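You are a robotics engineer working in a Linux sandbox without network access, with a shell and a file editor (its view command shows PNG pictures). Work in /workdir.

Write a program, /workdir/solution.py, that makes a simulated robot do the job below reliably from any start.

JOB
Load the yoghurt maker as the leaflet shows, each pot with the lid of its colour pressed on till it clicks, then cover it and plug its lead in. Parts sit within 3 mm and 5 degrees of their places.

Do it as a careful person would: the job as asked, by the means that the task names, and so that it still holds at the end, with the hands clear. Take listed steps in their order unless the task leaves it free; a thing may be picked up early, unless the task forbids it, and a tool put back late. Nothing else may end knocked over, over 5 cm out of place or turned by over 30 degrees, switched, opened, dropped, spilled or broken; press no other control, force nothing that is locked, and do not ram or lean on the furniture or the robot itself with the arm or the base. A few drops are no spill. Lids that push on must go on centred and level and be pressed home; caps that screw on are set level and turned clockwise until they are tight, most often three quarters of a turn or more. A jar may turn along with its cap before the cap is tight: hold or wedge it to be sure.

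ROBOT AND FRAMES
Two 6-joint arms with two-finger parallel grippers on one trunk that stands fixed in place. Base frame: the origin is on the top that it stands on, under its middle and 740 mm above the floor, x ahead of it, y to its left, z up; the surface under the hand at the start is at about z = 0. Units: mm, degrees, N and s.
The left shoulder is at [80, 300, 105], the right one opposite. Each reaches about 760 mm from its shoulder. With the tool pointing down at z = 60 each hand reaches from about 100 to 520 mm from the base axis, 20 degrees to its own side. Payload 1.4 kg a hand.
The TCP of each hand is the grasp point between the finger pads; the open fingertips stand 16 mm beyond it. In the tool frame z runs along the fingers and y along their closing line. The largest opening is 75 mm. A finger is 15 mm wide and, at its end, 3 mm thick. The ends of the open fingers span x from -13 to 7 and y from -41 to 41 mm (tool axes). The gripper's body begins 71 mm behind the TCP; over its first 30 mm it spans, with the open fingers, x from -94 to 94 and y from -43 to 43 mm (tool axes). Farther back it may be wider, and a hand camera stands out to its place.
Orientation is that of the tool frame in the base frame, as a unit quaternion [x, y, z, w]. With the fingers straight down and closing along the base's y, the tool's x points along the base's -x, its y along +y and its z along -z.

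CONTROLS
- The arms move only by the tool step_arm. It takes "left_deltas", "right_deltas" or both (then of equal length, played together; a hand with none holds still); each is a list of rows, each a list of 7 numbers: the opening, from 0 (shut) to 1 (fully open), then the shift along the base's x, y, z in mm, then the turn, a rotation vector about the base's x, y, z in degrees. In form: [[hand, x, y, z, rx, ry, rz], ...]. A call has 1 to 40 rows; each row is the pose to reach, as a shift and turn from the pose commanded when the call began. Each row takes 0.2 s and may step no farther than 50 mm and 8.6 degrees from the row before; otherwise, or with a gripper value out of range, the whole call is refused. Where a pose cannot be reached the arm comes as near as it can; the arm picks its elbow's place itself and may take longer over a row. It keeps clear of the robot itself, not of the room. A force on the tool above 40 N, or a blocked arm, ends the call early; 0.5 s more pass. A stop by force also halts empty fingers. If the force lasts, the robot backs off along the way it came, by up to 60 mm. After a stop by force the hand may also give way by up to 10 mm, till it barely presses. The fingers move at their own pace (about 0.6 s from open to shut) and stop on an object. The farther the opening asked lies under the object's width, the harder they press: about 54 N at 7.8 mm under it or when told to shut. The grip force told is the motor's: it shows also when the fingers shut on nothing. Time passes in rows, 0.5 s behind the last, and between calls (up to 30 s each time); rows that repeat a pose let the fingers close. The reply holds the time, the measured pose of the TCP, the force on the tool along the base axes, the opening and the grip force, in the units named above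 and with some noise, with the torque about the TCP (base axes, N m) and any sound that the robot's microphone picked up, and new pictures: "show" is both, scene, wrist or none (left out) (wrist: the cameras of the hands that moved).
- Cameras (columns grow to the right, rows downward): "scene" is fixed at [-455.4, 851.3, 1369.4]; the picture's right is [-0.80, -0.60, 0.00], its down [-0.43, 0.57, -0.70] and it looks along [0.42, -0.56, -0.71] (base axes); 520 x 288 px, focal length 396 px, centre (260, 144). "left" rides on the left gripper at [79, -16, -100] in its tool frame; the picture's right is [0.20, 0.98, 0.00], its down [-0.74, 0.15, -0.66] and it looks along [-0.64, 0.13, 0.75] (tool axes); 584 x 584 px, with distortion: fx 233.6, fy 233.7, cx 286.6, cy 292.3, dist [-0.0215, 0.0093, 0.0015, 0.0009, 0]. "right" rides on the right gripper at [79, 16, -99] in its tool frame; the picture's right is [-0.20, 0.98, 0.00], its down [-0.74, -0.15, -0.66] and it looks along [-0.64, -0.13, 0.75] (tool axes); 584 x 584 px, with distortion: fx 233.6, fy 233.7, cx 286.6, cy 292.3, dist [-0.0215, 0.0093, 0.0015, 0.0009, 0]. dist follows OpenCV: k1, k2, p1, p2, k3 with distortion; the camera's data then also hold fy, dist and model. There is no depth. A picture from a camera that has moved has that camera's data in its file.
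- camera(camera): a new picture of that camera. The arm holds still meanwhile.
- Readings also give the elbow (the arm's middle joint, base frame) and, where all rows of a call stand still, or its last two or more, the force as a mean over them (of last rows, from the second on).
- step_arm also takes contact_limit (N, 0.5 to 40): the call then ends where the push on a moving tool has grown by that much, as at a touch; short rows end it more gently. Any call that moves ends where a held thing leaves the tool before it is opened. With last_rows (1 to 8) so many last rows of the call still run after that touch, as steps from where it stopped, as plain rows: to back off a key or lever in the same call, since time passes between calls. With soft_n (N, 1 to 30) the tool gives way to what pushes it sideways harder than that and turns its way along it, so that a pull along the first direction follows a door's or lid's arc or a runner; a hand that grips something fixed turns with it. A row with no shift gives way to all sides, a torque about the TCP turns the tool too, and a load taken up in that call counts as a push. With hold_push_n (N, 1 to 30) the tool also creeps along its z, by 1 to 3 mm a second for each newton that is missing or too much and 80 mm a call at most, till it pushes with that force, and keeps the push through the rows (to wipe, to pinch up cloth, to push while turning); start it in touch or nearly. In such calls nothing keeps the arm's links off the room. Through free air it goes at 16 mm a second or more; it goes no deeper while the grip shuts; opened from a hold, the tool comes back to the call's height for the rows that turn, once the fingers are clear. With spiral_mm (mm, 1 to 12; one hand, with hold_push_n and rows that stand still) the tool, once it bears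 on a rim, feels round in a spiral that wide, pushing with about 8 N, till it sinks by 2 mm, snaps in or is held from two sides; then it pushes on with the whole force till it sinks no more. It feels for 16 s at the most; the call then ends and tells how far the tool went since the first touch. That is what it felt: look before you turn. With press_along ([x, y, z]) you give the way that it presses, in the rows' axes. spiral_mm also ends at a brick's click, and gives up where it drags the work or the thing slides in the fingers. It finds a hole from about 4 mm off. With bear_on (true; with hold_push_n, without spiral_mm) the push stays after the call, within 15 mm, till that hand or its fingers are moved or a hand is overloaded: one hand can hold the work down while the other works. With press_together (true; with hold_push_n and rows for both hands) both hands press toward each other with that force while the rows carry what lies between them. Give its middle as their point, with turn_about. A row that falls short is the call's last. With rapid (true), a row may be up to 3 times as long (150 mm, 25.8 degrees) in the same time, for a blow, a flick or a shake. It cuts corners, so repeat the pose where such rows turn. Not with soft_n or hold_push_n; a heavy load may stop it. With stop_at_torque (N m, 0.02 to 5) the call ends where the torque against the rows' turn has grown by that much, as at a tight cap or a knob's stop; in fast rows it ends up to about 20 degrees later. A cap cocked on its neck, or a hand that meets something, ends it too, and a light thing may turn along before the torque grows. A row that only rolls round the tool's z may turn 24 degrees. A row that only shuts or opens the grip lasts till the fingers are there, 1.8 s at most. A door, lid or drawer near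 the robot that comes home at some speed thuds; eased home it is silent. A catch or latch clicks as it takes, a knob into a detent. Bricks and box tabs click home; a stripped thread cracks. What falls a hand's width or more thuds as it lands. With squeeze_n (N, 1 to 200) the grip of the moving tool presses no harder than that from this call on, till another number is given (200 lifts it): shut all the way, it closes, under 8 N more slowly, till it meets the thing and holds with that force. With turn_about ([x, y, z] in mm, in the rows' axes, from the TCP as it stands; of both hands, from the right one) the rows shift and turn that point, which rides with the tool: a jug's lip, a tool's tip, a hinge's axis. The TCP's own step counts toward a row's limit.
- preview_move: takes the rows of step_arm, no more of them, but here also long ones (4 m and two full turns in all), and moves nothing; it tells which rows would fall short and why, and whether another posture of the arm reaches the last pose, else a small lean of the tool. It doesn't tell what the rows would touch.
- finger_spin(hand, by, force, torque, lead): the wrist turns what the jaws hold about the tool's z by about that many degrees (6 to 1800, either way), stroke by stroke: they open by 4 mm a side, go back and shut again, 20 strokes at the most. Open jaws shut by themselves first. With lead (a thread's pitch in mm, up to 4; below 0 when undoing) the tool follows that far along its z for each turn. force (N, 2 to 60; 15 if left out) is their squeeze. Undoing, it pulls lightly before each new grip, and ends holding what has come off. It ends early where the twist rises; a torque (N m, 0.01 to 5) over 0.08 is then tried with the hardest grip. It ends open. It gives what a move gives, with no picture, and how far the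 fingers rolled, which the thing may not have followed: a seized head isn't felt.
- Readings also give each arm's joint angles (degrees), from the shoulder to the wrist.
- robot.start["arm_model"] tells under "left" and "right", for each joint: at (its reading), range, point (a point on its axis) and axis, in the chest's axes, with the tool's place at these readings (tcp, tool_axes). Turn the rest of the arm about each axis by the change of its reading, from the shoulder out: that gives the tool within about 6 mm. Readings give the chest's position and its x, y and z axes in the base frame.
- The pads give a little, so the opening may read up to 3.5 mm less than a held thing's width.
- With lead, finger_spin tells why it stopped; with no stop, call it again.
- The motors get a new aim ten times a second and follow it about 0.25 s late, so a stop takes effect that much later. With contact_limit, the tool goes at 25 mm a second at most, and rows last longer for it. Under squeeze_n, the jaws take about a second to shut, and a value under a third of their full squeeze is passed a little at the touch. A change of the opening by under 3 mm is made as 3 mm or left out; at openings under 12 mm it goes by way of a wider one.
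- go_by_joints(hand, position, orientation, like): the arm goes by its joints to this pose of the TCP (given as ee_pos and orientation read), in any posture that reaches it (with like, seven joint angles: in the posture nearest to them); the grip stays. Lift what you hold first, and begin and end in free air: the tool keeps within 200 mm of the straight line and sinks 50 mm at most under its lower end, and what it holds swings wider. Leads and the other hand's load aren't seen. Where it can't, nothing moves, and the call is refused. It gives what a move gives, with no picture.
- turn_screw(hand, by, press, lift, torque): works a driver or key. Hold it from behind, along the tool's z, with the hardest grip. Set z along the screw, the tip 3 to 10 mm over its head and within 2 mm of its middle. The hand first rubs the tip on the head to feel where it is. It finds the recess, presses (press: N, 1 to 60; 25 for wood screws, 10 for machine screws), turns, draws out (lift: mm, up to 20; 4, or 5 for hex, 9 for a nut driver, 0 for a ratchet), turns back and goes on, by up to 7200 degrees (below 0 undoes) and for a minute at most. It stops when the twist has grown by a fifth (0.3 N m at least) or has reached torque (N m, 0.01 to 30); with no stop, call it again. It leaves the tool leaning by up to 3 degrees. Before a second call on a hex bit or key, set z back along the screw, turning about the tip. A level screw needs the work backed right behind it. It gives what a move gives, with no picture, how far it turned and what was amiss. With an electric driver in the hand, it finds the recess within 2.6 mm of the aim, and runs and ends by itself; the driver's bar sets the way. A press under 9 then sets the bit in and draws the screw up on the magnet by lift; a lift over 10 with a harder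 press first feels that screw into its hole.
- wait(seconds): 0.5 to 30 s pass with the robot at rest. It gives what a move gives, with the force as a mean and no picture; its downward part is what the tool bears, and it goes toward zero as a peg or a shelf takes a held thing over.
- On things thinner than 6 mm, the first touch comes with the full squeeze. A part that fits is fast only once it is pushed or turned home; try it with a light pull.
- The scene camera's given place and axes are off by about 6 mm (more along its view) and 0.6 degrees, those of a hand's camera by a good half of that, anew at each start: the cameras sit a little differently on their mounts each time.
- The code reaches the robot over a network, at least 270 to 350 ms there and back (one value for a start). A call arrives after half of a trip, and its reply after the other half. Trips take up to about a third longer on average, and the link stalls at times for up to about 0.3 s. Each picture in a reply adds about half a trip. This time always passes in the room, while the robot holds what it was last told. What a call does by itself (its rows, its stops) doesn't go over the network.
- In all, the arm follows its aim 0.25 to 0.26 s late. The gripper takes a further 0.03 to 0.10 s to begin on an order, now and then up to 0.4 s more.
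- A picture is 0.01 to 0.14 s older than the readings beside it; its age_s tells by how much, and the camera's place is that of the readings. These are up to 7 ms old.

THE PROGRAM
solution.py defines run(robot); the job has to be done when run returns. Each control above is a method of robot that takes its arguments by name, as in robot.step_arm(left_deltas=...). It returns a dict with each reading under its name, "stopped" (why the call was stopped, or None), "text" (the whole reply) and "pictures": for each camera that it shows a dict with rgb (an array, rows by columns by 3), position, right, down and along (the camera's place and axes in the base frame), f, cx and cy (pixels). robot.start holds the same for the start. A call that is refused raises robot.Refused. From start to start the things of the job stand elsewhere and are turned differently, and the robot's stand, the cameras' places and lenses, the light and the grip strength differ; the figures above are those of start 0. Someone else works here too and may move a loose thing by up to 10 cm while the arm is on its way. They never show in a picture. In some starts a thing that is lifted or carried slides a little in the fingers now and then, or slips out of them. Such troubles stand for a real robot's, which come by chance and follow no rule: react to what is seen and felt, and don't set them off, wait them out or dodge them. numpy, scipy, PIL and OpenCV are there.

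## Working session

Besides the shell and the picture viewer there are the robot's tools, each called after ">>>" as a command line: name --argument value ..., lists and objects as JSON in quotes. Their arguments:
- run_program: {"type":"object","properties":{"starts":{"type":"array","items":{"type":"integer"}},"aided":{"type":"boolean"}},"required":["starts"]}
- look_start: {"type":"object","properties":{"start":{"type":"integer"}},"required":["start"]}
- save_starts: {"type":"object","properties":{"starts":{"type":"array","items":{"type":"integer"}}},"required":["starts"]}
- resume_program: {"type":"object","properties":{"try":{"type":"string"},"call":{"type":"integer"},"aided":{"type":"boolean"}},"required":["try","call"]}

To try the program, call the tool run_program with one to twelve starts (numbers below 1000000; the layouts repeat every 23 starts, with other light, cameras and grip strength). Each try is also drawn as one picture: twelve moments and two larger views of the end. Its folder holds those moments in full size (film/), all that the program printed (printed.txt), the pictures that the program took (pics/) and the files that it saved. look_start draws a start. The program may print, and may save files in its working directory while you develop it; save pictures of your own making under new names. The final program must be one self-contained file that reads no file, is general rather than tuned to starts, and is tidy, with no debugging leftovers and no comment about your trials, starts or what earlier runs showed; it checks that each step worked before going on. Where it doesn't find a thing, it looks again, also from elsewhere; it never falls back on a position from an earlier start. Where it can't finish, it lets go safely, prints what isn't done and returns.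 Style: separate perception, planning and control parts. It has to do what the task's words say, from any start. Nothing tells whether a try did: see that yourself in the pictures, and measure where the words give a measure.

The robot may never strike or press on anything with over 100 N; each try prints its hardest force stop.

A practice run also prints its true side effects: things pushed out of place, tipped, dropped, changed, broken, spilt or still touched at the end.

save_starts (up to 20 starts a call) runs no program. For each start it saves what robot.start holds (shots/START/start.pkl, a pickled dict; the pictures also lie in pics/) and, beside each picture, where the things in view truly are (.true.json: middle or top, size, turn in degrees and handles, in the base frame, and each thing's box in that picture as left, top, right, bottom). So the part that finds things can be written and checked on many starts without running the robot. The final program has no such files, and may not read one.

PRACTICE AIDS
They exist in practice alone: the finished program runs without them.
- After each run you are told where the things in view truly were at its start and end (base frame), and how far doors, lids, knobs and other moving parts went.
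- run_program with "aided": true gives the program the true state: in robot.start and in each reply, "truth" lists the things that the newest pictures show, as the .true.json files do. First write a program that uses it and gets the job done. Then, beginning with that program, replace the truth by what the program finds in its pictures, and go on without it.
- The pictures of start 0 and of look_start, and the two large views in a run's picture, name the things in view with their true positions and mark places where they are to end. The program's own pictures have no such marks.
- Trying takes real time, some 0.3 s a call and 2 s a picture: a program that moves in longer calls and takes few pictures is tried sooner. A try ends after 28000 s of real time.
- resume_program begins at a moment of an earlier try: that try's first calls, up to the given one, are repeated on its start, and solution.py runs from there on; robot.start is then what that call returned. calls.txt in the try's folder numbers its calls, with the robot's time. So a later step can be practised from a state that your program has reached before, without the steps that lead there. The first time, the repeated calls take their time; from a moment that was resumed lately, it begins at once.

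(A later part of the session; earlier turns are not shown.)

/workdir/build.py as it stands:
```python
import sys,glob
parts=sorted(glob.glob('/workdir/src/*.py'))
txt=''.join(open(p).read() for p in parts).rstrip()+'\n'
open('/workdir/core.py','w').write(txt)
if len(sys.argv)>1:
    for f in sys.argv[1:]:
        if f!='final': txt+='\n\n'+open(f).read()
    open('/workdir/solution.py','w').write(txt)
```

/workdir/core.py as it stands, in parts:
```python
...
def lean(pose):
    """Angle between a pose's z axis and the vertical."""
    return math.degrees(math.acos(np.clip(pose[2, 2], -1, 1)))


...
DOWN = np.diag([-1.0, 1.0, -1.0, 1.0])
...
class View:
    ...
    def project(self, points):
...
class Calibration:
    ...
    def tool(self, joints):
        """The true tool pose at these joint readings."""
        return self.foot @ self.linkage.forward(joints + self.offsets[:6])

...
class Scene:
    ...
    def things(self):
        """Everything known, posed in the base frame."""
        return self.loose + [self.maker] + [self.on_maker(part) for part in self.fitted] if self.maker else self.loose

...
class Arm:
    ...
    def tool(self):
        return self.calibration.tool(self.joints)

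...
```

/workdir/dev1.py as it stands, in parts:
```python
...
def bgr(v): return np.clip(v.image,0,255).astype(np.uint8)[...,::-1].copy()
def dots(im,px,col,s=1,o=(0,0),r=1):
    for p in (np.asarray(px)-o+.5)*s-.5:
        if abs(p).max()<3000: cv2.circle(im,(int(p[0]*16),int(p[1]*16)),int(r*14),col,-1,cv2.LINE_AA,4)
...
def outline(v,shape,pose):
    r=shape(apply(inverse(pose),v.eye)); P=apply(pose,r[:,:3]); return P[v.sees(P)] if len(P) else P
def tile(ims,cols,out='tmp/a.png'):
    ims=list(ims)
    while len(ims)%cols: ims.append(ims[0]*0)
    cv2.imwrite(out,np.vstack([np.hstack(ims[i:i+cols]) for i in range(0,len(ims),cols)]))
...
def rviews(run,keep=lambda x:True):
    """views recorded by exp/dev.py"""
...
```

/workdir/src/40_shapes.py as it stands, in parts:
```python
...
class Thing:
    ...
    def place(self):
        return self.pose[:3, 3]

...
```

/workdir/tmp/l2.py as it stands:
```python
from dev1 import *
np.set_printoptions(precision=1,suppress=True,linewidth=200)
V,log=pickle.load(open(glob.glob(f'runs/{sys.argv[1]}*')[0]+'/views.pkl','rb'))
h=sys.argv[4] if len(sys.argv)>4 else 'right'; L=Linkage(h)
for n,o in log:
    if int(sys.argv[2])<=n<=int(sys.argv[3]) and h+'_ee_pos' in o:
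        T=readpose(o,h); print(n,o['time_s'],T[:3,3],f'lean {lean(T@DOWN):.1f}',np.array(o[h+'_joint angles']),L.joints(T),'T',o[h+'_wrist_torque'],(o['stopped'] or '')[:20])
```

>>> run_program --starts '[13,14,15,20,21,22,38,3,5]' --aided true

```text
start 13: the program ran to its end; ended at 1505 s after 711 calls; force stops 0; side effects: none; picture: runs/040_start13/film.png
truly, at the start (base frame, mm): yoghurt maker middle [396.0, 180.0, 26.0], turned -135.0 degrees; plain yoghurt pot middle [109.0, -18.0, 32.0], turned 49.0 degrees; damson yoghurt pot middle [209.0, 76.0, 32.0], turned 75.0 degrees; quince yoghurt pot middle [287.0, -27.0, 32.0], turned -60.0 degrees; damson yoghurt pot middle [523.0, 57.0, 32.0], turned 28.0 degrees; quince yoghurt pot middle [95.0, 122.0, 32.0], turned 38.0 degrees; damson yoghurt pot middle [161.0, -87.0, 32.0], turned 83.0 degrees; quince yoghurt pot middle [351.0, -112.0, 32.0], turned -12.0 degrees; clear cover middle [784.0, 320.0, 42.0], turned -128.0 degrees; white pot lid middle [647.0, 422.0, 8.0], turned -139.0 degrees; purple pot lid middle [646.0, 613.0, 8.0], turned -18.0 degrees; yellow pot lid middle [466.0, 490.0, 8.0], turned -171.0 degrees; purple pot lid middle [279.0, 393.0, 8.0], turned -70.0 degrees; yellow pot lid middle [257.0, -162.0, 8.0], turned -117.0 degrees; purple pot lid middle [520.0, 403.0, 8.0], turned -116.0 degrees; yellow pot lid middle [706.0, 527.0, 8.0], turned 108.0 degrees
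truly, at the end (base frame, mm): yoghurt maker middle [398.0, 168.0, 26.0], turned -124.0 degrees; plain yoghurt pot middle [395.0, 160.0, 56.0], turned 108.0 degrees; damson yoghurt pot middle [364.0, 226.0, 56.0], turned 102.0 degrees; quince yoghurt pot middle [436.0, 220.0, 56.0], turned 12.0 degrees; damson yoghurt pot middle [468.0, 154.0, 56.0], turned 36.0 degrees; quince yoghurt pot middle [324.0, 166.0, 56.0], turned 56.0 degrees; damson yoghurt pot middle [355.0, 101.0, 56.0], turned 124.0 degrees; quince yoghurt pot middle [426.0, 96.0, 56.0], turned 13.0 degrees; clear cover middle [784.0, 320.0, 42.0], turned -128.0 degrees; white pot lid middle [395.0, 160.0, 84.0], turned 173.0 degrees; purple pot lid middle [468.0, 154.0, 84.0], turned -62.0 degrees; yellow pot lid middle [436.0, 220.0, 84.0], turned 153.0 degrees; purple pot lid middle [364.0, 226.0, 84.0], turned -105.0 degrees; yellow pot lid middle [324.0, 166.0, 84.0], turned -77.0 degrees; purple pot lid middle [355.0, 101.0, 84.0], turned -161.0 degrees; yellow pot lid middle [706.0, 527.0, 8.0], turned 108.0 degrees
599 lid_pot ('yellow', 5) the right arm was stopped
627 lid_pot ('yellow', 5) the right arm was stopped
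654 lid_pot ('yellow', 5) the right arm was stopped
681 lid_pot ('yellow', 5) the right arm was stopped
708 lid_pot ('yellow', 5) the right arm was stopped
Could not press a yellow lid on the pot in well 5: the right arm was stopped.
Not done: press a yellow lid on the pot in well 5; put the cover on; plug the lead in.
calls 711 time 1505.3 cpu 134

start 14: the program ran to its end; ended at 1284 s after 698 calls; force stops 0; side effects: none; picture: runs/040_start14/film.png
truly, at the start (base frame, mm): yoghurt maker middle [396.0, 180.0, 26.0], turned -135.0 degrees; plain yoghurt pot middle [146.0, 33.0, 32.0], turned 18.0 degrees; damson yoghurt pot middle [274.0, 321.0, 32.0], turned -57.0 degrees; quince yoghurt pot middle [232.0, -117.0, 32.0], turned -51.0 degrees; damson yoghurt pot middle [349.0, -127.0, 32.0], turned 47.0 degrees; quince yoghurt pot middle [269.0, 56.0, 32.0], turned 51.0 degrees; damson yoghurt pot middle [148.0, 151.0, 32.0], turned -60.0 degrees; quince yoghurt pot middle [428.0, -35.0, 32.0], turned 15.0 degrees; clear cover middle [756.0, 323.0, 42.0], turned -118.0 degrees; white pot lid middle [628.0, 468.0, 8.0], turned -66.0 degrees; purple pot lid middle [676.0, 587.0, 8.0], turned 135.0 degrees; yellow pot lid middle [381.0, 400.0, 8.0], turned -35.0 degrees; purple pot lid middle [582.0, 642.0, 8.0], turned -78.0 degrees; yellow pot lid middle [99.0, -148.0, 8.0], turned -131.0 degrees; purple pot lid middle [351.0, 583.0, 8.0], turned 145.0 degrees; yellow pot lid middle [492.0, 522.0, 8.0], turned -113.0 degrees
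truly, at the end (base frame, mm): yoghurt maker middle [396.0, 180.0, 26.0], turned -135.0 degrees; plain yoghurt pot middle [392.0, 173.0, 56.0], turned 69.0 degrees; damson yoghurt pot middle [373.0, 243.0, 56.0], turned -103.0 degrees; quince yoghurt pot middle [443.0, 224.0, 56.0], turned 34.0 degrees; damson yoghurt pot middle [342.0, 122.0, 56.0], turned 99.0 degrees; quince yoghurt pot middle [322.0, 191.0, 56.0], turned 62.0 degrees; damson yoghurt pot middle [463.0, 154.0, 56.0], turned -52.0 degrees; quince yoghurt pot middle [411.0, 103.0, 56.0], turned 13.0 degrees; clear cover middle [393.0, 173.0, 86.0], turned -139.0 degrees; white pot lid middle [392.0, 173.0, 84.0], turned -118.0 degrees; purple pot lid middle [463.0, 154.0, 84.0], turned 89.0 degrees; yellow pot lid middle [443.0, 224.0, 84.0], turned -63.0 degrees; purple pot lid middle [342.0, 122.0, 84.0], turned -142.0 degrees; yellow pot lid middle [411.0, 103.0, 84.0], turned -60.0 degrees; purple pot lid middle [373.0, 243.0, 84.0], turned 77.0 degrees; yellow pot lid middle [322.0, 191.0, 84.0], turned -162.0 degrees
The maker is loaded, covered and plugged in.
calls 698 time 1283.5 cpu 90

start 15: the program ran to its end; ended at 1405 s after 745 calls; force stops 0; side effects: none; picture: runs/040_start15/film.png
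truly, at the start (base frame, mm): yoghurt maker middle [352.0, -292.0, 26.0], turned -90.0 degrees; plain yoghurt pot middle [536.0, -409.0, 32.0], turned 123.0 degrees; damson yoghurt pot middle [360.0, -554.0, 32.0], turned -113.0 degrees; quince yoghurt pot middle [459.0, -586.0, 32.0], turned -12.0 degrees; damson yoghurt pot middle [407.0, -703.0, 32.0], turned 42.0 degrees; quince yoghurt pot middle [171.0, -498.0, 32.0], turned 54.0 degrees; damson yoghurt pot middle [251.0, -767.0, 32.0], turned 162.0 degrees; quince yoghurt pot middle [543.0, -516.0, 32.0], turned -117.0 degrees; clear cover middle [521.0, 58.0, 42.0], turned -101.0 degrees; white pot lid middle [165.0, -154.0, 8.0], turned -150.0 degrees; purple pot lid middle [225.0, 130.0, 8.0], turned -27.0 degrees; yellow pot lid middle [162.0, -271.0, 8.0], turned -134.0 degrees; purple pot lid middle [258.0, -30.0, 8.0], turned 155.0 degrees; yellow pot lid middle [438.0, -474.0, 8.0], turned -94.0 degrees; purple pot lid middle [341.0, -12.0, 8.0], turned -88.0 degrees; yellow pot lid middle [338.0, 104.0, 8.0], turned 24.0 degrees
truly, at the end (base frame, mm): yoghurt maker middle [353.0, -293.0, 26.0], turned -90.0 degrees; plain yoghurt pot middle [354.0, -300.0, 56.0], turned 135.0 degrees; damson yoghurt pot middle [292.0, -264.0, 56.0], turned -65.0 degrees; quince yoghurt pot middle [292.0, -336.0, 56.0], turned 31.0 degrees; damson yoghurt pot middle [417.0, -265.0, 56.0], turned 101.0 degrees; quince yoghurt pot middle [354.0, -229.0, 56.0], turned 112.0 degrees; damson yoghurt pot middle [354.0, -372.0, 56.0], turned 170.0 degrees; quince yoghurt pot middle [416.0, -336.0, 56.0], turned -99.0 degrees; clear cover middle [356.0, -300.0, 86.0], turned -137.0 degrees; white pot lid middle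 [354.0, -300.0, 84.0], turned -174.0 degrees; purple pot lid middle [417.0, -265.0, 84.0], turned -90.0 degrees; yellow pot lid middle [416.0, -336.0, 84.0], turned -150.0 degrees; purple pot lid middle [354.0, -372.0, 84.0], turned 73.0 degrees; yellow pot lid middle [354.0, -229.0, 84.0], turned -86.0 degrees; purple pot lid middle [292.0, -264.0, 84.0], turned -125.0 degrees; yellow pot lid middle [292.0, -336.0, 84.0], turned -25.0 degrees
The maker is loaded, covered and plugged in.
calls 745 time 1404.4 cpu 185

start 20: the program ran to its end; ended at 1098 s after 631 calls; force stops 0; side effects: none; picture: runs/040_start20/film.png
truly, at the start (base frame, mm): yoghurt maker middle [352.0, -242.0, 26.0], turned -90.0 degrees; plain yoghurt pot middle [527.0, -242.0, 32.0], turned 90.0 degrees; damson yoghurt pot middle [305.0, -453.0, 32.0], turned -131.0 degrees; quince yoghurt pot middle [504.0, -412.0, 32.0], turned 99.0 degrees; damson yoghurt pot middle [526.0, -564.0, 32.0], turned 165.0 degrees; quince yoghurt pot middle [129.0, -422.0, 32.0], turned 177.0 degrees; damson yoghurt pot middle [332.0, -601.0, 32.0], turned 86.0 degrees; quince yoghurt pot middle [420.0, -467.0, 32.0], turned 126.0 degrees; clear cover middle [501.0, 59.0, 42.0], turned -89.0 degrees; white pot lid middle [164.0, -116.0, 8.0], turned 55.0 degrees; purple pot lid middle [268.0, 239.0, 8.0], turned 48.0 degrees; yellow pot lid middle [211.0, 14.0, 8.0], turned -95.0 degrees; purple pot lid middle [317.0, 153.0, 8.0], turned 177.0 degrees; yellow pot lid middle [179.0, -557.0, 8.0], turned 131.0 degrees; purple pot lid middle [327.0, 52.0, 8.0], turned -62.0 degrees; yellow pot lid middle [443.0, 273.0, 8.0], turned 57.0 degrees
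truly, at the end (base frame, mm): yoghurt maker middle [353.0, -242.0, 26.0], turned -90.0 degrees; plain yoghurt pot middle [354.0, -250.0, 56.0], turned 91.0 degrees; damson yoghurt pot middle [355.0, -322.0, 56.0], turned -104.0 degrees; quince yoghurt pot middle [292.0, -286.0, 56.0], turned 116.0 degrees; damson yoghurt pot middle [418.0, -214.0, 56.0], turned -152.0 degrees; quince yoghurt pot middle [417.0, -285.0, 56.0], turned -169.0 degrees; damson yoghurt pot middle [292.0, -214.0, 56.0], turned 138.0 degrees; quince yoghurt pot middle [355.0, -178.0, 56.0], turned 159.0 degrees; clear cover middle [356.0, -249.0, 86.0], turned -118.0 degrees; white pot lid middle [354.0, -250.0, 84.0], turned 5.0 degrees; purple pot lid middle [418.0, -214.0, 84.0], turned -6.0 degrees; yellow pot lid middle [355.0, -178.0, 84.0], turned -137.0 degrees; purple pot lid middle [355.0, -322.0, 84.0], turned 114.0 degrees; yellow pot lid middle [292.0, -286.0, 84.0], turned -163.0 degrees; purple pot lid middle [292.0, -214.0, 84.0], turned -94.0 degrees; yellow pot lid middle [417.0, -285.0, 84.0], turned -69.0 degrees
620 plug_in () the plug cannot be taken
622 plug_in () the plug cannot be taken
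624 plug_in () the plug cannot be taken
626 plug_in () the plug cannot be taken
628 plug_in () the plug cannot be taken
Could not plug the lead in: the plug cannot be taken.
Not done: plug the lead in.
calls 631 time 1097.6 cpu 85

start 21: the program ran to its end; ended at 1677 s after 998 calls; force stops 2, the hardest at 43 N; side effects: none; picture: runs/040_start21/film.png
truly, at the start (base frame, mm): yoghurt maker middle [467.0, 180.0, 26.0], turned -135.0 degrees; plain yoghurt pot middle [53.0, 83.0, 32.0], turned -61.0 degrees; damson yoghurt pot middle [271.0, -87.0, 32.0], turned -143.0 degrees; quince yoghurt pot middle [285.0, 92.0, 32.0], turned -144.0 degrees; damson yoghurt pot middle [433.0, -77.0, 32.0], turned 6.0 degrees; quince yoghurt pot middle [236.0, 235.0, 32.0], turned -4.0 degrees; damson yoghurt pot middle [358.0, -12.0, 32.0], turned -144.0 degrees; quince yoghurt pot middle [169.0, -11.0, 32.0], turned -74.0 degrees; clear cover middle [813.0, 287.0, 42.0], turned -133.0 degrees; white pot lid middle [593.0, 423.0, 8.0], turned -141.0 degrees; purple pot lid middle [698.0, 405.0, 8.0], turned -66.0 degrees; yellow pot lid middle [504.0, 452.0, 8.0], turned 144.0 degrees; purple pot lid middle [370.0, 408.0, 8.0], turned 143.0 degrees; yellow pot lid middle [142.0, -139.0, 8.0], turned -126.0 degrees; purple pot lid middle [426.0, 554.0, 8.0], turned -51.0 degrees; yellow pot lid middle [756.0, 509.0, 8.0], turned -95.0 degrees
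truly, at the end (base frame, mm): yoghurt maker middle [469.0, 167.0, 26.0], turned -113.0 degrees; plain yoghurt pot middle [469.0, 159.0, 56.0], turned -5.0 degrees; damson yoghurt pot middle [540.0, 168.0, 56.0], turned -95.0 degrees; quince yoghurt pot middle [398.0, 150.0, 56.0], turned -124.0 degrees; damson yoghurt pot middle [440.0, 93.0, 56.0], turned 23.0 degrees; quince yoghurt pot middle [513.0, 102.0, 56.0], turned -36.0 degrees; damson yoghurt pot middle [425.0, 215.0, 56.0], turned -110.0 degrees; quince yoghurt pot middle [497.0, 225.0, 56.0], turned -28.0 degrees; clear cover middle [470.0, 158.0, 86.0], turned -153.0 degrees; white pot lid middle [469.0, 159.0, 84.0], turned -173.0 degrees; purple pot lid middle [540.0, 168.0, 84.0], turned -92.0 degrees; yellow pot lid middle [398.0, 150.0, 84.0], turned 101.0 degrees; purple pot lid middle [440.0, 93.0, 84.0], turned 96.0 degrees; yellow pot lid middle [497.0, 225.0, 84.0], turned -41.0 degrees; purple pot lid middle [425.0, 215.0, 84.0], turned -99.0 degrees; yellow pot lid middle [513.0, 102.0, 84.0], turned -120.0 degrees
54 load_pot ('white', 0) the white pot is no longer where it was
152 load_pot ('purple', 4) the left arm was stopped
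497 lid_pot ('purple', 6) the lid does not click
767 lid_pot ('yellow', 5) the lid does not click
822 lid_pot ('yellow', 5) the lid does not click
987 plug_in () the plug cannot be taken
989 plug_in () the plug cannot be taken
991 plug_in () the plug cannot be taken
993 plug_in () the plug cannot be taken
995 plug_in () the plug cannot be taken
Could not plug the lead in: the plug cannot be taken.
Not done: plug the lead in.
calls 998 time 1676.6 cpu 105

start 22: the program ran to its end; ended at 1298 s after 723 calls; force stops 0; side effects: none; picture: runs/040_start22/film.png
truly, at the start (base frame, mm): yoghurt maker middle [396.0, 110.0, 26.0], turned -135.0 degrees; plain yoghurt pot middle [99.0, 116.0, 32.0], turned -107.0 degrees; damson yoghurt pot middle [125.0, 3.0, 32.0], turned 4.0 degrees; quince yoghurt pot middle [550.0, -5.0, 32.0], turned 27.0 degrees; damson yoghurt pot middle [314.0, -100.0, 32.0], turned 68.0 degrees; quince yoghurt pot middle [210.0, -165.0, 32.0], turned -110.0 degrees; quince yoghurt pot middle [447.0, -88.0, 32.0], turned 33.0 degrees; clear cover middle [773.0, 248.0, 42.0], turned -135.0 degrees; white pot lid middle [751.0, 480.0, 8.0], turned -71.0 degrees; purple pot lid middle [645.0, 513.0, 8.0], turned -16.0 degrees; yellow pot lid middle [432.0, 377.0, 8.0], turned -48.0 degrees; purple pot lid middle [212.0, 208.0, 8.0], turned 0.0 degrees; yellow pot lid middle [195.0, 51.0, 8.0], turned -46.0 degrees; purple pot lid middle [574.0, 319.0, 8.0], turned -130.0 degrees; yellow pot lid middle [524.0, 493.0, 8.0], turned -155.0 degrees; lead plug middle [464.0, 285.0, 8.0], turned 45.0 degrees
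truly, at the end (base frame, mm): yoghurt maker middle [396.0, 110.0, 26.0], turned -135.0 degrees; plain yoghurt pot middle [393.0, 102.0, 56.0], turned -75.0 degrees; damson yoghurt pot middle [373.0, 171.0, 56.0], turned 30.0 degrees; quince yoghurt pot middle [411.0, 33.0, 56.0], turned 6.0 degrees; damson yoghurt pot middle [341.0, 52.0, 56.0], turned 85.0 degrees; quince yoghurt pot middle [444.0, 152.0, 56.0], turned -89.0 degrees; damson yoghurt pot middle [463.0, 83.0, 56.0], turned 145.0 degrees; quince yoghurt pot middle [323.0, 121.0, 56.0], turned 44.0 degrees; clear cover middle [394.0, 102.0, 86.0], turned -163.0 degrees; white pot lid middle [393.0, 102.0, 84.0], turned -121.0 degrees; purple pot lid middle [463.0, 83.0, 84.0], turned -79.0 degrees; yellow pot lid middle [444.0, 152.0, 84.0], turned -81.0 degrees; purple pot lid middle [373.0, 171.0, 84.0], turned -22.0 degrees; yellow pot lid middle [323.0, 121.0, 84.0], turned -19.0 degrees; purple pot lid middle [341.0, 52.0, 84.0], turned -174.0 degrees; yellow pot lid middle [411.0, 33.0, 84.0], turned 145.0 degrees
712 plug_in () the plug cannot be taken
714 plug_in () the plug cannot be taken
716 plug_in () the plug cannot be taken
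718 plug_in () the plug cannot be taken
720 plug_in () the plug cannot be taken
Could not plug the lead in: the plug cannot be taken.
Not done: plug the lead in.
calls 723 time 1297.4 cpu 89

start 38: the program ran to its end; ended at 1321 s after 684 calls; force stops 0; side effects: none; picture: runs/040_start38/film.png
truly, at the start (base frame, mm): yoghurt maker middle [352.0, -292.0, 26.0], turned -90.0 degrees; plain yoghurt pot middle [536.0, -409.0, 32.0], turned 123.0 degrees; damson yoghurt pot middle [360.0, -554.0, 32.0], turned -113.0 degrees; quince yoghurt pot middle [459.0, -586.0, 32.0], turned -12.0 degrees; damson yoghurt pot middle [407.0, -703.0, 32.0], turned 42.0 degrees; quince yoghurt pot middle [171.0, -498.0, 32.0], turned 54.0 degrees; damson yoghurt pot middle [251.0, -767.0, 32.0], turned 162.0 degrees; quince yoghurt pot middle [543.0, -516.0, 32.0], turned -117.0 degrees; clear cover middle [521.0, 58.0, 42.0], turned -101.0 degrees; white pot lid middle [165.0, -154.0, 8.0], turned -150.0 degrees; purple pot lid middle [225.0, 130.0, 8.0], turned -27.0 degrees; yellow pot lid middle [162.0, -271.0, 8.0], turned -134.0 degrees; purple pot lid middle [258.0, -30.0, 8.0], turned 155.0 degrees; yellow pot lid middle [438.0, -474.0, 8.0], turned -94.0 degrees; purple pot lid middle [341.0, -12.0, 8.0], turned -88.0 degrees; yellow pot lid middle [338.0, 104.0, 8.0], turned 24.0 degrees
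truly, at the end (base frame, mm): yoghurt maker middle [353.0, -293.0, 26.0], turned -90.0 degrees; plain yoghurt pot middle [354.0, -300.0, 56.0], turned 136.0 degrees; damson yoghurt pot middle [292.0, -264.0, 56.0], turned -80.0 degrees; quince yoghurt pot middle [292.0, -336.0, 56.0], turned 30.0 degrees; damson yoghurt pot middle [417.0, -265.0, 56.0], turned 97.0 degrees; quince yoghurt pot middle [355.0, -229.0, 56.0], turned 113.0 degrees; damson yoghurt pot middle [354.0, -372.0, 56.0], turned -130.0 degrees; clear cover middle [356.0, -301.0, 86.0], turned -139.0 degrees; white pot lid middle [354.0, -300.0, 84.0], turned -173.0 degrees; purple pot lid middle [354.0, -372.0, 84.0], turned -125.0 degrees; yellow pot lid middle [417.0, -336.0, 84.0], turned -151.0 degrees; purple pot lid middle [292.0, -264.0, 84.0], turned 110.0 degrees; yellow pot lid middle [355.0, -229.0, 84.0], turned -86.0 degrees; purple pot lid middle [417.0, -265.0, 84.0], turned -128.0 degrees; yellow pot lid middle [292.0, -336.0, 84.0], turned -55.0 degrees; lead plug middle [355.0, -152.0, 22.0], turned -180.0 degrees
The maker is loaded, covered and plugged in.
calls 684 time 1320.6 cpu 152

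start 3: the program ran to its end; ended at 1221 s after 673 calls; force stops 0; side effects: none; picture: runs/040_start3/film.png
truly, at the start (base frame, mm): yoghurt maker middle [352.0, -292.0, 26.0], turned -90.0 degrees; plain yoghurt pot middle [268.0, -570.0, 32.0], turned -29.0 degrees; damson yoghurt pot middle [162.0, -516.0, 32.0], turned -13.0 degrees; quince yoghurt pot middle [168.0, -254.0, 32.0], turned 81.0 degrees; damson yoghurt pot middle [366.0, -696.0, 32.0], turned -35.0 degrees; quince yoghurt pot middle [369.0, -478.0, 32.0], turned 169.0 degrees; damson yoghurt pot middle [514.0, -545.0, 32.0], turned 32.0 degrees; quince yoghurt pot middle [534.0, -308.0, 32.0], turned -168.0 degrees; clear cover middle [514.0, 60.0, 42.0], turned -89.0 degrees; white pot lid middle [309.0, 71.0, 8.0], turned -92.0 degrees; purple pot lid middle [240.0, 245.0, 8.0], turned -107.0 degrees; yellow pot lid middle [115.0, -67.0, 8.0], turned -110.0 degrees; purple pot lid middle [189.0, 29.0, 8.0], turned -19.0 degrees; yellow pot lid middle [624.0, -633.0, 8.0], turned -169.0 degrees; purple pot lid middle [333.0, -2.0, 8.0], turned -92.0 degrees; yellow pot lid middle [385.0, 216.0, 8.0], turned -100.0 degrees
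truly, at the end (base frame, mm): yoghurt maker middle [353.0, -293.0, 26.0], turned -90.0 degrees; plain yoghurt pot middle [355.0, -301.0, 56.0], turned 23.0 degrees; damson yoghurt pot middle [293.0, -265.0, 56.0], turned 59.0 degrees; quince yoghurt pot middle [419.0, -336.0, 56.0], turned 84.0 degrees; damson yoghurt pot middle [354.0, -372.0, 56.0], turned -41.0 degrees; quince yoghurt pot middle [355.0, -229.0, 56.0], turned -155.0 degrees; damson yoghurt pot middle [418.0, -264.0, 56.0], turned 58.0 degrees; quince yoghurt pot middle [293.0, -336.0, 56.0], turned -160.0 degrees; clear cover middle [356.0, -301.0, 86.0], turned -128.0 degrees; white pot lid middle [355.0, -301.0, 84.0], turned -148.0 degrees; purple pot lid middle [418.0, -264.0, 84.0], turned -172.0 degrees; yellow pot lid middle [355.0, -229.0, 84.0], turned 172.0 degrees; purple pot lid middle [354.0, -372.0, 84.0], turned -116.0 degrees; yellow pot lid middle [419.0, -336.0, 84.0], turned -145.0 degrees; purple pot lid middle [293.0, -265.0, 84.0], turned -132.0 degrees; yellow pot lid middle [293.0, -336.0, 84.0], turned -151.0 degrees
145 load_pot ('purple', 6) the purple pot is no longer where it was
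The maker is loaded, covered and plugged in.
calls 673 time 1220.8 cpu 90

start 5: the program ran to its end; ended at 1210 s after 640 calls; force stops 0; side effects: none; picture: runs/040_start5/film.png
truly, at the start (base frame, mm): yoghurt maker middle [352.0, -292.0, 26.0], turned -90.0 degrees; plain yoghurt pot middle [532.0, -361.0, 32.0], turned -27.0 degrees; damson yoghurt pot middle [90.0, -455.0, 32.0], turned 109.0 degrees; quince yoghurt pot middle [362.0, -486.0, 32.0], turned 130.0 degrees; damson yoghurt pot middle [429.0, -604.0, 32.0], turned -25.0 degrees; quince yoghurt pot middle [523.0, -482.0, 32.0], turned 93.0 degrees; damson yoghurt pot middle [256.0, -715.0, 32.0], turned 170.0 degrees; quince yoghurt pot middle [136.0, -214.0, 32.0], turned 91.0 degrees; clear cover middle [533.0, 70.0, 42.0], turned -94.0 degrees; white pot lid middle [163.0, 35.0, 8.0], turned -141.0 degrees; purple pot lid middle [197.0, 155.0, 8.0], turned -84.0 degrees; yellow pot lid middle [162.0, -85.0, 8.0], turned 109.0 degrees; purple pot lid middle [261.0, 60.0, 8.0], turned -77.0 degrees; yellow pot lid middle [218.0, -563.0, 8.0], turned 150.0 degrees; purple pot lid middle [292.0, 223.0, 8.0], turned 158.0 degrees; yellow pot lid middle [338.0, 116.0, 8.0], turned -88.0 degrees
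truly, at the end (base frame, mm): yoghurt maker middle [353.0, -293.0, 26.0], turned -90.0 degrees; plain yoghurt pot middle [355.0, -301.0, 56.0], turned -20.0 degrees; damson yoghurt pot middle [417.0, -265.0, 56.0], turned -136.0 degrees; quince yoghurt pot middle [354.0, -229.0, 56.0], turned 161.0 degrees; damson yoghurt pot middle [354.0, -373.0, 56.0], turned -29.0 degrees; quince yoghurt pot middle [292.0, -336.0, 56.0], turned 121.0 degrees; damson yoghurt pot middle [292.0, -264.0, 56.0], turned -111.0 degrees; quince yoghurt pot middle [417.0, -336.0, 56.0], turned 57.0 degrees; clear cover middle [357.0, -301.0, 86.0], turned -135.0 degrees; white pot lid middle [355.0, -301.0, 84.0], turned 144.0 degrees; purple pot lid middle [417.0, -265.0, 84.0], turned 134.0 degrees; yellow pot lid middle [354.0, -229.0, 84.0], turned 40.0 degrees; purple pot lid middle [292.0, -264.0, 84.0], turned -131.0 degrees; yellow pot lid middle [292.0, -336.0, 84.0], turned -143.0 degrees; purple pot lid middle [354.0, -373.0, 84.0], turned 45.0 degrees; yellow pot lid middle [417.0, -336.0, 84.0], turned -152.0 degrees
328 lid_pot ('purple', 2) the purple lid is no longer where it was
The maker is loaded, covered and plugged in.
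calls 640 time 1210.1 cpu 107
```

```bash
cd /workdir && for s in 20 21 22; do echo == $s; grep -h "turn " runs/040_start$s/trace.txt | cut -c1-150; grep -A12 "STEP 17" runs/040_start$s/trace.txt | cut -c1-200; done; echo; ./trc 040_start13 560 628 | cut -c1-230
```

```text
== 20
26 98s turn 0 [287.4 -69.1  -2.9] 179.64
620 1077s STEP 17 plug_in () cpu85
620 1077s TROUBLE plug_in the plug cannot be taken
622 1080s TROUBLE plug_in the plug cannot be taken
624 1082s TROUBLE plug_in the plug cannot be taken
626 1085s TROUBLE plug_in the plug cannot be taken
628 1088s TROUBLE plug_in the plug cannot be taken
== 21
28 103s turn 25 [535.  357.7   0. ] 134.6
987 1655s STEP 17 plug_in () cpu104
987 1655s TROUBLE plug_in the plug cannot be taken
989 1658s TROUBLE plug_in the plug cannot be taken
991 1661s TROUBLE plug_in the plug cannot be taken
993 1664s TROUBLE plug_in the plug cannot be taken
995 1666s TROUBLE plug_in the plug cannot be taken
== 22
26 98s turn 0 [463.6 282.9   0. ] 134.44
712 1276s STEP 17 plug_in () cpu89
712 1276s TROUBLE plug_in the plug cannot be taken
714 1279s TROUBLE plug_in the plug cannot be taken
716 1282s TROUBLE plug_in the plug cannot be taken
718 1285s TROUBLE plug_in the plug cannot be taken
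720 1287s TROUBLE plug_in the plug cannot be taken

565 960s  sink -0.82 off [-0.2  0.2] F [0.1 0.6 7.3]
566 961s   bear 6 [-0.1 -0.3 -1.1  0.2  0.3 -0.3] [-1.1  1.9  7.6] False
567 962s ! heard: snap
567 962s   bear 9 [-0.4  0.7 -2.3  0.3  0.2 -0.1] [-0.5  0.6 13.7] True
568 964s   bear 0 [ 0.5  0.7 -1.2  0.1  0.1 -0. ] [-2.3  0.9 -0.4] True
572 970s  drift 0.54
572 970s  admit True 1.00/47 [ 0.1  0.8 -0.8] ([324., 165.,  76.]), 0)
572 970s STEP 15 lid_pot ('yellow', 5) cpu71
572 970s plan 1 drag left yellow lid [733. 531.   0.] t63/90 [657.3 505.    0. ] 15.71
575 982s  drift 2.26
575 982s  confirm yellow lid True [715.4 523.1 -17.7] 0.96/44 ([706., 527.,   0.]), 0)
575 982s plan 1
575 982s plan 1
575 982s lookout [715.4 523.1 -17.7]
577 992s  drift 0.57
577 992s plan 1
577 992s lookout [491.9 125.9   0.8]
579 999s plan 1
579 999s lookout [510. 300.   0.]
581 1004s plan 1
581 1004s lookout [404.7  10.7   0. ]
583 1010s plan 1
583 1010s lookout [137.6  10.2   0. ]
585 1017s plan 1
585 1017s lookout [404.  540.9   0. ]
587 1026s plan 1
587 1026s lookout [155.8 563.1   0. ]
589 1033s plan 1
589 1033s lookout [670.6 192.3   0. ]
591 1043s plan 1
591 1043s lookout [ 510. -300.    0.]
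592 1052s ! left hand : row 36 (row 36: joint 4 at its end (1 is at the shoulder); short by 4.0 mm and 2.0 degrees)
594 1059s plan 1
594 1059s lookout [404.7 -10.7   0. ]
596 1065s plan 1
596 1065s lookout [137.6 -10.2   0. ]
598 1072s plan 1
598 1072s lookout [ 404.  -540.9    0. ]
599 1080s ! the right forearm leant on something, up to 24 N | stopped in row 30 (right hand): the arm was blocked (forearm on something outside); the commanded pose is now the measured one
599 1080s TROUBLE lid_pot the right arm was stopped
600 1082s ! the right forearm leant on something, up to 4 N
601 1083s plan 1
601 1083s lookout [715.4 523.1 -17.7]
604 1096s plan 1
604 1096s lookout [491.9 125.9   0.8]
606 1104s plan 1
606 1104s lookout [510. 300.   0.]
608 1109s plan 1
608 1109s lookout [404.7  10.7   0. ]
610 1115s plan 1
610 1115s lookout [137.6  10.2   0. ]
612 1122s plan 1
612 1122s lookout [404.  540.9   0. ]
614 1131s plan 1
614 1131s lookout [155.8 563.1   0. ]
616 1137s plan 1
616 1137s lookout [670.6 192.3   0. ]
618 1147s  drift 0.51
618 1147s plan 1
618 1147s lookout [ 510. -300.    0.]
621 1164s  drift 1.37
621 1164s plan 1
621 1164s lookout [404.7 -10.7   0. ]
623 1170s plan 1
623 1170s lookout [137.6 -10.2   0. ]
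625 1177s plan 1
625 1177s lookout [ 404.  -540.9    0. ]
626 1185s ! the right forearm leant on something, up to 36 N | hardest press of base, trunk or arm so far: 35 N
627 1186s ! the right forearm leant on something, up to 45 N | hardest press of base, trunk or arm so far: 45 N | stopped in row 2 (right hand): the arm was blocked (forearm on something outside); the
627 1186s TROUBLE lid_pot the right arm was stopped
628 1188s ! the right forearm leant on something, up to 13 N | hardest press of base, trunk or arm so far: 45 N
```

View /workdir/runs/040_start13/film.png

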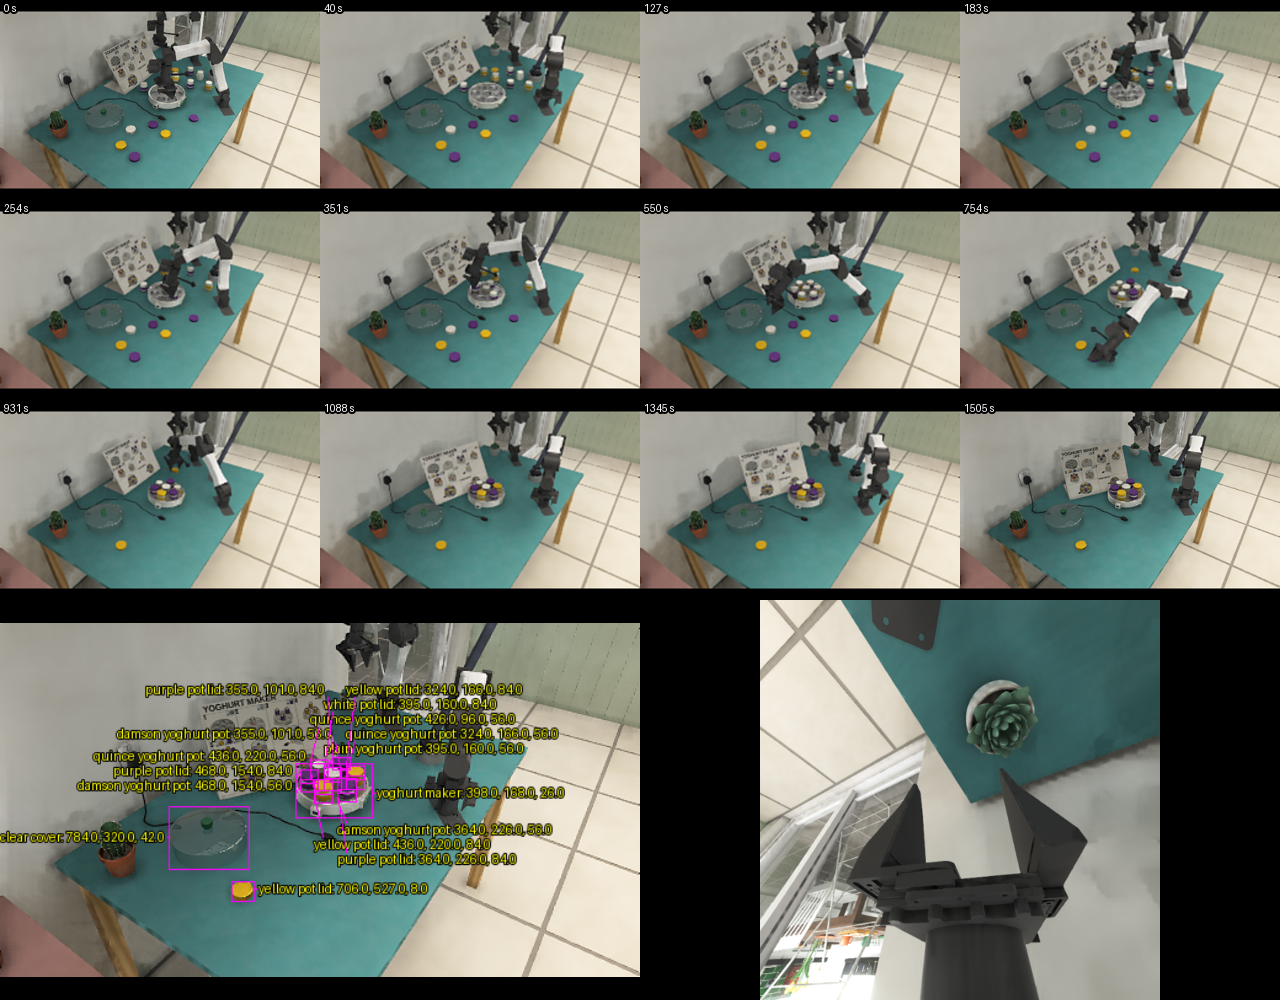

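```bash
cd /workdir && ./py tmp/l2.py 040_start13 596 601 | cut -c1-200;  ./py tmp/l2.py 040_start13 573 577 left | cut -c1-200; sed -n 1,80p dev1.py
```

```text
596 1065.0 [355.6 -67.7 194.4] lean 26.8 [40.5  9.8  0.  79.3 64.6 95.1 -1. ] [40.5  9.7 79.5 64.4 95.1 -1.1] T [0.39, -0.4, -0.62] 
597 1071.1 [119.  -81.4 187.4] lean 14.5 [ 76.2 -11.8   0.  100.1  77.3  91.2  -2.2] [ 76.1 -11.8 100.   77.3  91.1  -2.2] T [-0.01, -0.01, -0.02] 
598 1072.1 [119.  -81.4 187.4] lean 14.5 [ 76.2 -11.8   0.  100.1  77.3  91.2  -2.2] [ 76.1 -11.8 100.   77.3  91.1  -2.2] T [0.05, -0.01, -0.05] 
599 1080.2 [ 313.4 -485.7  188.6] lean 17.9 [-35.    3.8   0.   85.7  72.6  91.3  -4.1] [-35.    3.8  85.6  72.6  91.2  -4.1] T [0.01, 0.01, 0.02] stopped in row 30 (r
600 1081.6 [ 314.6 -486.8  187.7] lean 18.6 [-35.1   3.5   0.   86.4  71.6  91.3  -4.1] [-35.    3.5  86.3  71.7  91.4  -4.1] T [0.0, 0.04, -0.02] 
601 1083.1 [ 314.7 -486.9  187.6] lean 18.6 [-35.1   3.5   0.   86.4  71.6  91.3  -4.1] [-35.    3.5  86.3  71.6  91.4  -4.1] T [0.02, 0.03, 0.0] 
573 978.8 [650.8 503.  111.5] lean 59.3 [-24.4  37.8   0.   84.1  -1.   84.5  85.7] [-24.4  37.8  84.1  -1.   84.5  85.7] T [0.01, -0.06, -0.02] 
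574 980.4 [735.3 532.5 101.5] lean 58.0 [-23.6  66.5   0.   32.9  22.7  85.3  86.1] [-23.6  66.4  33.1  22.6  85.4  86.2] T [0.03, -0.05, -0.05] 
575 981.5 [733.3 531.5 101.2] lean 57.2 [-23.6  66.3   0.   32.7  23.9  85.3  86.1] [-23.6  66.4  32.6  24.   85.2  86. ] T [0.0, -0.03, -0.01] 
576 990.5 [584.3 480.1 171.9] lean 43.6 [-19.2  35.9   0.   54.8  45.7  88.8  -1. ] [-19.2  35.9  54.6  45.8  88.9  -0.9] T [0.03, -0.05, 0.0] 
577 991.5 [583.8 479.9 171.7] lean 43.5 [-19.2  35.9   0.   54.7  45.9  88.8  -1. ] [-19.2  36.   54.6  46.   88.9  -0.9] T [0.03, -0.01, -0.01] 
import os,pickle,glob,json,time,sys
os.system('python3 /workdir/build.py')
from core import *
np.set_printoptions(precision=2,suppress=True,linewidth=200)
def readpose(o,h):
    T=shift(*o[h+'_ee_pos']); T[:3,:3]=Rotation.from_quat(o[h+'_orientation']).as_matrix(); return T
def campose(p):
    T=shift(*p['position']); T[:3,:3]=Rotation.from_matrix(np.array([p['right'],p['down'],p['along']]).T).as_matrix(); return T
def rawview(o,h):
    T=readpose(o,h); p=o['pictures'][h]; return View(p,inverse(T)@campose(p),T,o[h+'_grip_width'])
def bgr(v): return np.clip(v.image,0,255).astype(np.uint8)[...,::-1].copy()
def dots(im,px,col,s=1,o=(0,0),r=1):
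    for p in (np.asarray(px)-o+.5)*s-.5:
        if abs(p).max()<3000: cv2.circle(im,(int(p[0]*16),int(p[1]*16)),int(r*14),col,-1,cv2.LINE_AA,4)
def crop(v,P,half=60,size=400,sets=(),label=None,raw=False):
    c=np.round(v.project(np.array(P))).astype(int); o=c-half
    src=v.picture['rgb'][...,::-1] if raw else bgr(v)
    im=np.pad(src,((600,600),(600,600),(0,0)))[o[1]+600:o[1]+600+2*half,o[0]+600:o[0]+600+2*half]
    im=cv2.resize(im,(size,size),interpolation=cv2.INTER_CUBIC)
    for pts,col in sets: dots(im,v.project(pts),col,size/2/half,o)
    im=im[::-1,::-1].copy()
    if label: cv2.putText(im,str(label),(3,14),0,.5,(0,0,255),1)
    return im
def outline(v,shape,pose):
    r=shape(apply(inverse(pose),v.eye)); P=apply(pose,r[:,:3]); return P[v.sees(P)] if len(P) else P
def tile(ims,cols,out='tmp/a.png'):
    ims=list(ims)
    while len(ims)%cols: ims.append(ims[0]*0)
    cv2.imwrite(out,np.vstack([np.hstack(ims[i:i+cols]) for i in range(0,len(ims),cols)]))
def views_of(run,cal='runs/011_start1/cal.pkl',h='right'):
    ex=pickle.load(open(cal,'rb')); L=pickle.load(open(f'runs/{run}/log.pkl','rb'))[0]; i=int(h=='right')
    c=Calibration(Linkage(h)); c.adopt(ex['off'][i]); out=[]
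    for n,o in enumerate(L):
        if h in o.get('pictures',{}) and h+'_ee_pos' in o:
            v=View(o['pictures'][h],ex['mount'][i],c.tool(c.linkage.joints(readpose(o,h))),o[h+'_grip_width']); v.n=n; v.o=o; out.append(v)
    return out,ex['M']
def rectify(v,pose,u,w,res=.1):
    """picture warped on the plane pose @ (u,w,0)"""
    U,W=np.meshgrid(np.arange(*u,res),np.arange(w[1],w[0],-res)); px=v.project(apply(pose,np.dstack([U,W,0*U])))
    im=np.clip(v.sample(v.image,px,cv2.INTER_CUBIC),0,255); im=((im/255)**.7*255).astype(np.uint8)[...,::-1].copy()
    for x in range(int(np.ceil(u[0]/5)*5),int(u[1]),5):
        X=int((x-u[0])/res); im[::6,X]=(0,0,255); cv2.putText(im,str(x),(X,10),0,.35,(0,255,255))
    for y in range(int(np.ceil(w[0]/5)*5)+5,int(w[1]),5):
        Y=int((w[1]-y)/res); im[Y,::6]=(0,0,255); cv2.putText(im,str(y),(0,Y),0,.35,(0,255,255))
    return im
def rviews(run,keep=lambda x:True):
    """views recorded by exp/dev.py"""
    d=glob.glob(f'runs/{run}*')[0]; V,log=pickle.load(open(d+'/views.pkl','rb')); out={}; off=0
    F=sorted(glob.glob(d+'/pics/*.png')); F=[f for f in F if not os.path.basename(f).startswith('000')]
    keys=list(dict.fromkeys((x['n'],x['arm']) for x in V)); byn={(int(os.path.basename(f).split('_')[0]),os.path.basename(f).split('_')[1][:-4]):f for f in F}
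    if not all(k in byn for k in keys):
        ks=sorted(byn); idx={}
        for k in keys:
            x=[x for x in V if (x['n'],x['arm'])==k][0]
            idx[k]=min((q for q in ks if q[1]==k[1]),key=lambda q:length(np.subtract(json.load(open(byn[q][:-4]+'.json'))['position'],x['pic']['position'])))
        byn={k:byn[q] for k,q in idx.items()}
    for x in V:
        k=(x['n'],x['arm'])
        if x['n'] in out: out[x['n']].bys.append(x['by']); continue
        if not keep(x): continue
        v=View(dict(x['pic'],rgb=cv2.imread(byn[k])[...,::-1].copy()),x['mount'],x['tool'],x['opening']); v.n=x['n']; v.bys=[x['by']]; v.truth=x['truth']; v.arm=x['arm']
        S=Scene(); S.maker=x['maker'] and Thing(**x['maker']); S.fitted=[Thing(**t) for t in x['fitted']]; S.loose=[Thing(**t) for t in x['loose']]; v.scene=S; v.load=x['load'] and Thing(**x['load']); out[v.n]=v
    return out
def judged(v,shape,pose):
    """(good points, bad points) of a shape's visible edges"""
    r=shape(apply(inverse(pose),v.eye)); r=r[v.sees(apply(pose,r[:,:3]))]; P=apply(pose,r[:,:3]); px=v.project(P)
    al=v.project(apply(pose,r[:,:3]+.1*r[:,3:6]))-px; n=al[:,::-1]*[-1,1]/np.linalg.norm(al,axis=1)[:,None]
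    o,c=v.find_edges(px,n,r[:,6:],2); g=(c>.03)&(abs(o)<.8); return [(P[g],(0,255,0)),(P[~g],(0,0,255))]
class FakeArm:
    def __init__(s,n,st):
        s.name=n; s.linkage=Linkage(n); s.calibration=Calibration(s.linkage); s.calibration.adopt(st[0]); s.calibration.mount=st[1]
        s.tool=s.calibration.tool(s.linkage.joints(st[2])); s.load=None
def state(run,i):
    st=pickle.loads(pickle.load(open(glob.glob(f'runs/{run}*')[0]+'/states.pkl','rb'))[i]); S=Scene()
    for k,v in st['scene'].items(): setattr(S,k,[Thing(**t) for t in v] if k in('loose','fitted') else Thing(**v) if k=='maker' else v)
    A=[FakeArm(n,a) for n,a in zip(('left','right'),st['arms'])]
    return S,A,Planner(S,A)
def desc(a,p): return f"t{lean(p@DOWN):.0f}/{wrap(bearing(np.cross(p[:3,1],UP))-bearing(p[:3,3]-a.linkage.base)):.0f}"
```

```bash
cd /workdir && cat > tmp/q3.py <<'E'
from dev1 import *
V=rviews('040_start13',lambda x:x['n'] in (575,577))
V2=rviews('035_start13',lambda x:x['n'] in (325,328,343))
ims=[]
for v in list(V.values())+list(V2.values()):
    im=bgr(v)
    for t in v.scene.things():
        dots(im,v.project(outline(v,t.edges,t.pose)),(0,0,255))
    ims.append(cv2.resize(im[::-1,::-1],(480,480))); print(v.n,v.eye,v.tool[:3,3],lean(v.tool@DOWN),v.picture.get('age_s'),[(t.name,t.place) for t in v.scene.loose if t.place[0]>600])
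tile(ims,3)
E
./py tmp/q3.py; cat src/40_shapes.py | sed -n 140,198p
```

```text
575 [687.73 427.51 194.06] [736.73 532.56 128.14] 62.2764107354642 0.106 [('yellow lid', array([732.99, 530.99,   0.  ])), ('cover', array([817.21, 312.74,   0.  ])), ('white lid', array([902.73, 414.5 ,   0.  ]))]
577 [473.61 418.09 195.65] [590.98 481.21 191.11] 48.57038624693606 0.084 [('yellow lid', array([715.4 , 523.06, -17.71])), ('cover', array([817.21, 312.74,   0.  ])), ('white lid', array([902.73, 414.5 ,   0.  ]))]
325 [511.45 369.32 157.82] [633.66 416.53 132.88] 39.54545787326521 0.11 [('yellow lid', array([726.55, 528.84,   0.  ])), ('purple lid', array([664.93, 616.37,   0.  ])), ('white lid', array([664.43, 422.38,   0.  ])), ('cover', array([811.71, 319.05,   0.  ]))]
328 [541.32 343.5   79.04] [645.71 418.26  42.98] 34.52988469961652 0.106 [('yellow lid', array([726.55, 528.84,   0.  ])), ('purple lid', array([639.1, 588.4,   0. ])), ('white lid', array([654.02, 421.31, -16.16])), ('cover', array([811.71, 319.05,   0.  ]))]
343 [542.97 343.28 143.09] [651.44 419.16 126.88] 43.31712298903888 0.116 [('yellow lid', array([741.05, 541.29,   0.  ])), ('purple lid', array([639.1, 588.4,   0. ])), ('cover', array([835.22, 317.05,   0.  ])), ('purple lid', array([675.62, 629.42,   0.  ])), ('white lid', array([663.95, 423.09,   0.  ]))]
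    return box_outline(PLUG_BOXES, (0, -0.5, -0.5), eye, 2.5)


def boss_edges(eye):
    """The outline of the socket's boss where it stands out against the table."""
    rows = box_outline([((105, -16.7, 8.7), (132.4, 16.7, 35.3))], TONES["white"], eye, 1.5)
    return rows[~crosses_cylinder(eye, eye + 2 * (rows[:, :3] - eye), RADIUS["maker"] + 1.5, HEIGHT["maker"] + 1)]


def stack_edges(parts, eye):
    """The edges of things that stand together in the maker's frame and hide each other."""
    every = []
    for part in parts:
        rows = part.edges(apply(inverse(part.pose), eye))
        rows[:, :3], rows[:, 3:6] = apply(part.pose, rows[:, :3]), rows[:, 3:6] @ part.pose[:3, :3].T
        for other in parts:
            if other is not part and other.kind in ("pot", "lid"):
                rows = rows[~crosses_cylinder(eye - other.place, rows[:, :3] - other.place,
                                              RADIUS[other.kind], HEIGHT[other.kind])]
        every.append(rows)
    return np.vstack(every)


def rings(radii, z, count=16):
    return np.vstack([radius * unit(np.arange(count) * 360 / count) + z * UP for radius in radii])


def front(radius, levels, eye):
    """Points on the side of a cylinder that faces the eye."""
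    return np.vstack([radius * unit(bearing(eye) + np.linspace(-50, 50, 9)) + z * UP for z in levels])


def looks_right(view, thing):
    """Whether the picture has the thing's colours where they belong."""
    eye = apply(inverse(thing.pose), view.eye)
    colour = "pale" if thing.colour == "white" else thing.colour

    def share(name, points):
        return view.share(name, apply(thing.pose, points))

    if thing.colour == "white" and eye[2] - MIDDLE[thing.kind] > 3.5 * length(eye[:2]):
        return False    # from straight above, any pot looks like a white lid
    on_table = not share("table", front(39, (0,), eye)) < 0.35
    if thing.kind == "pot":
        label = front(27, (28, 34, 40), eye)
        if thing.colour == "white":
            labelled = on_table and share("table", label) < 0.3 and share("yellow", label) + share("purple", label) < 0.1
        else:
            labelled = share(colour, label) > 0.5
        return labelled and share("pale", rings((6, 12, 17), FILL_LEVEL)) > 0.85
    if thing.kind == "lid":
        return on_table and share(colour, rings((6, 13, 19, 24), 15)) > 0.85
    if thing.kind == "cover":
        return (share("green", front(14, (71, 75, 79), eye)) > 0.6 and share("green", rings((45, 70, 95), 55)) < 0.15
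                and not share("table", front(107, (8, 20, 32), eye)) < 0.5)
    beside = [(x, y, 0) for x in (-12, 0, 12, 24) for y in (-30, 30)]
    return share("dark", rings((3, 6), 16, 8)) > 0.8 and share("table", beside) > 0.45
```

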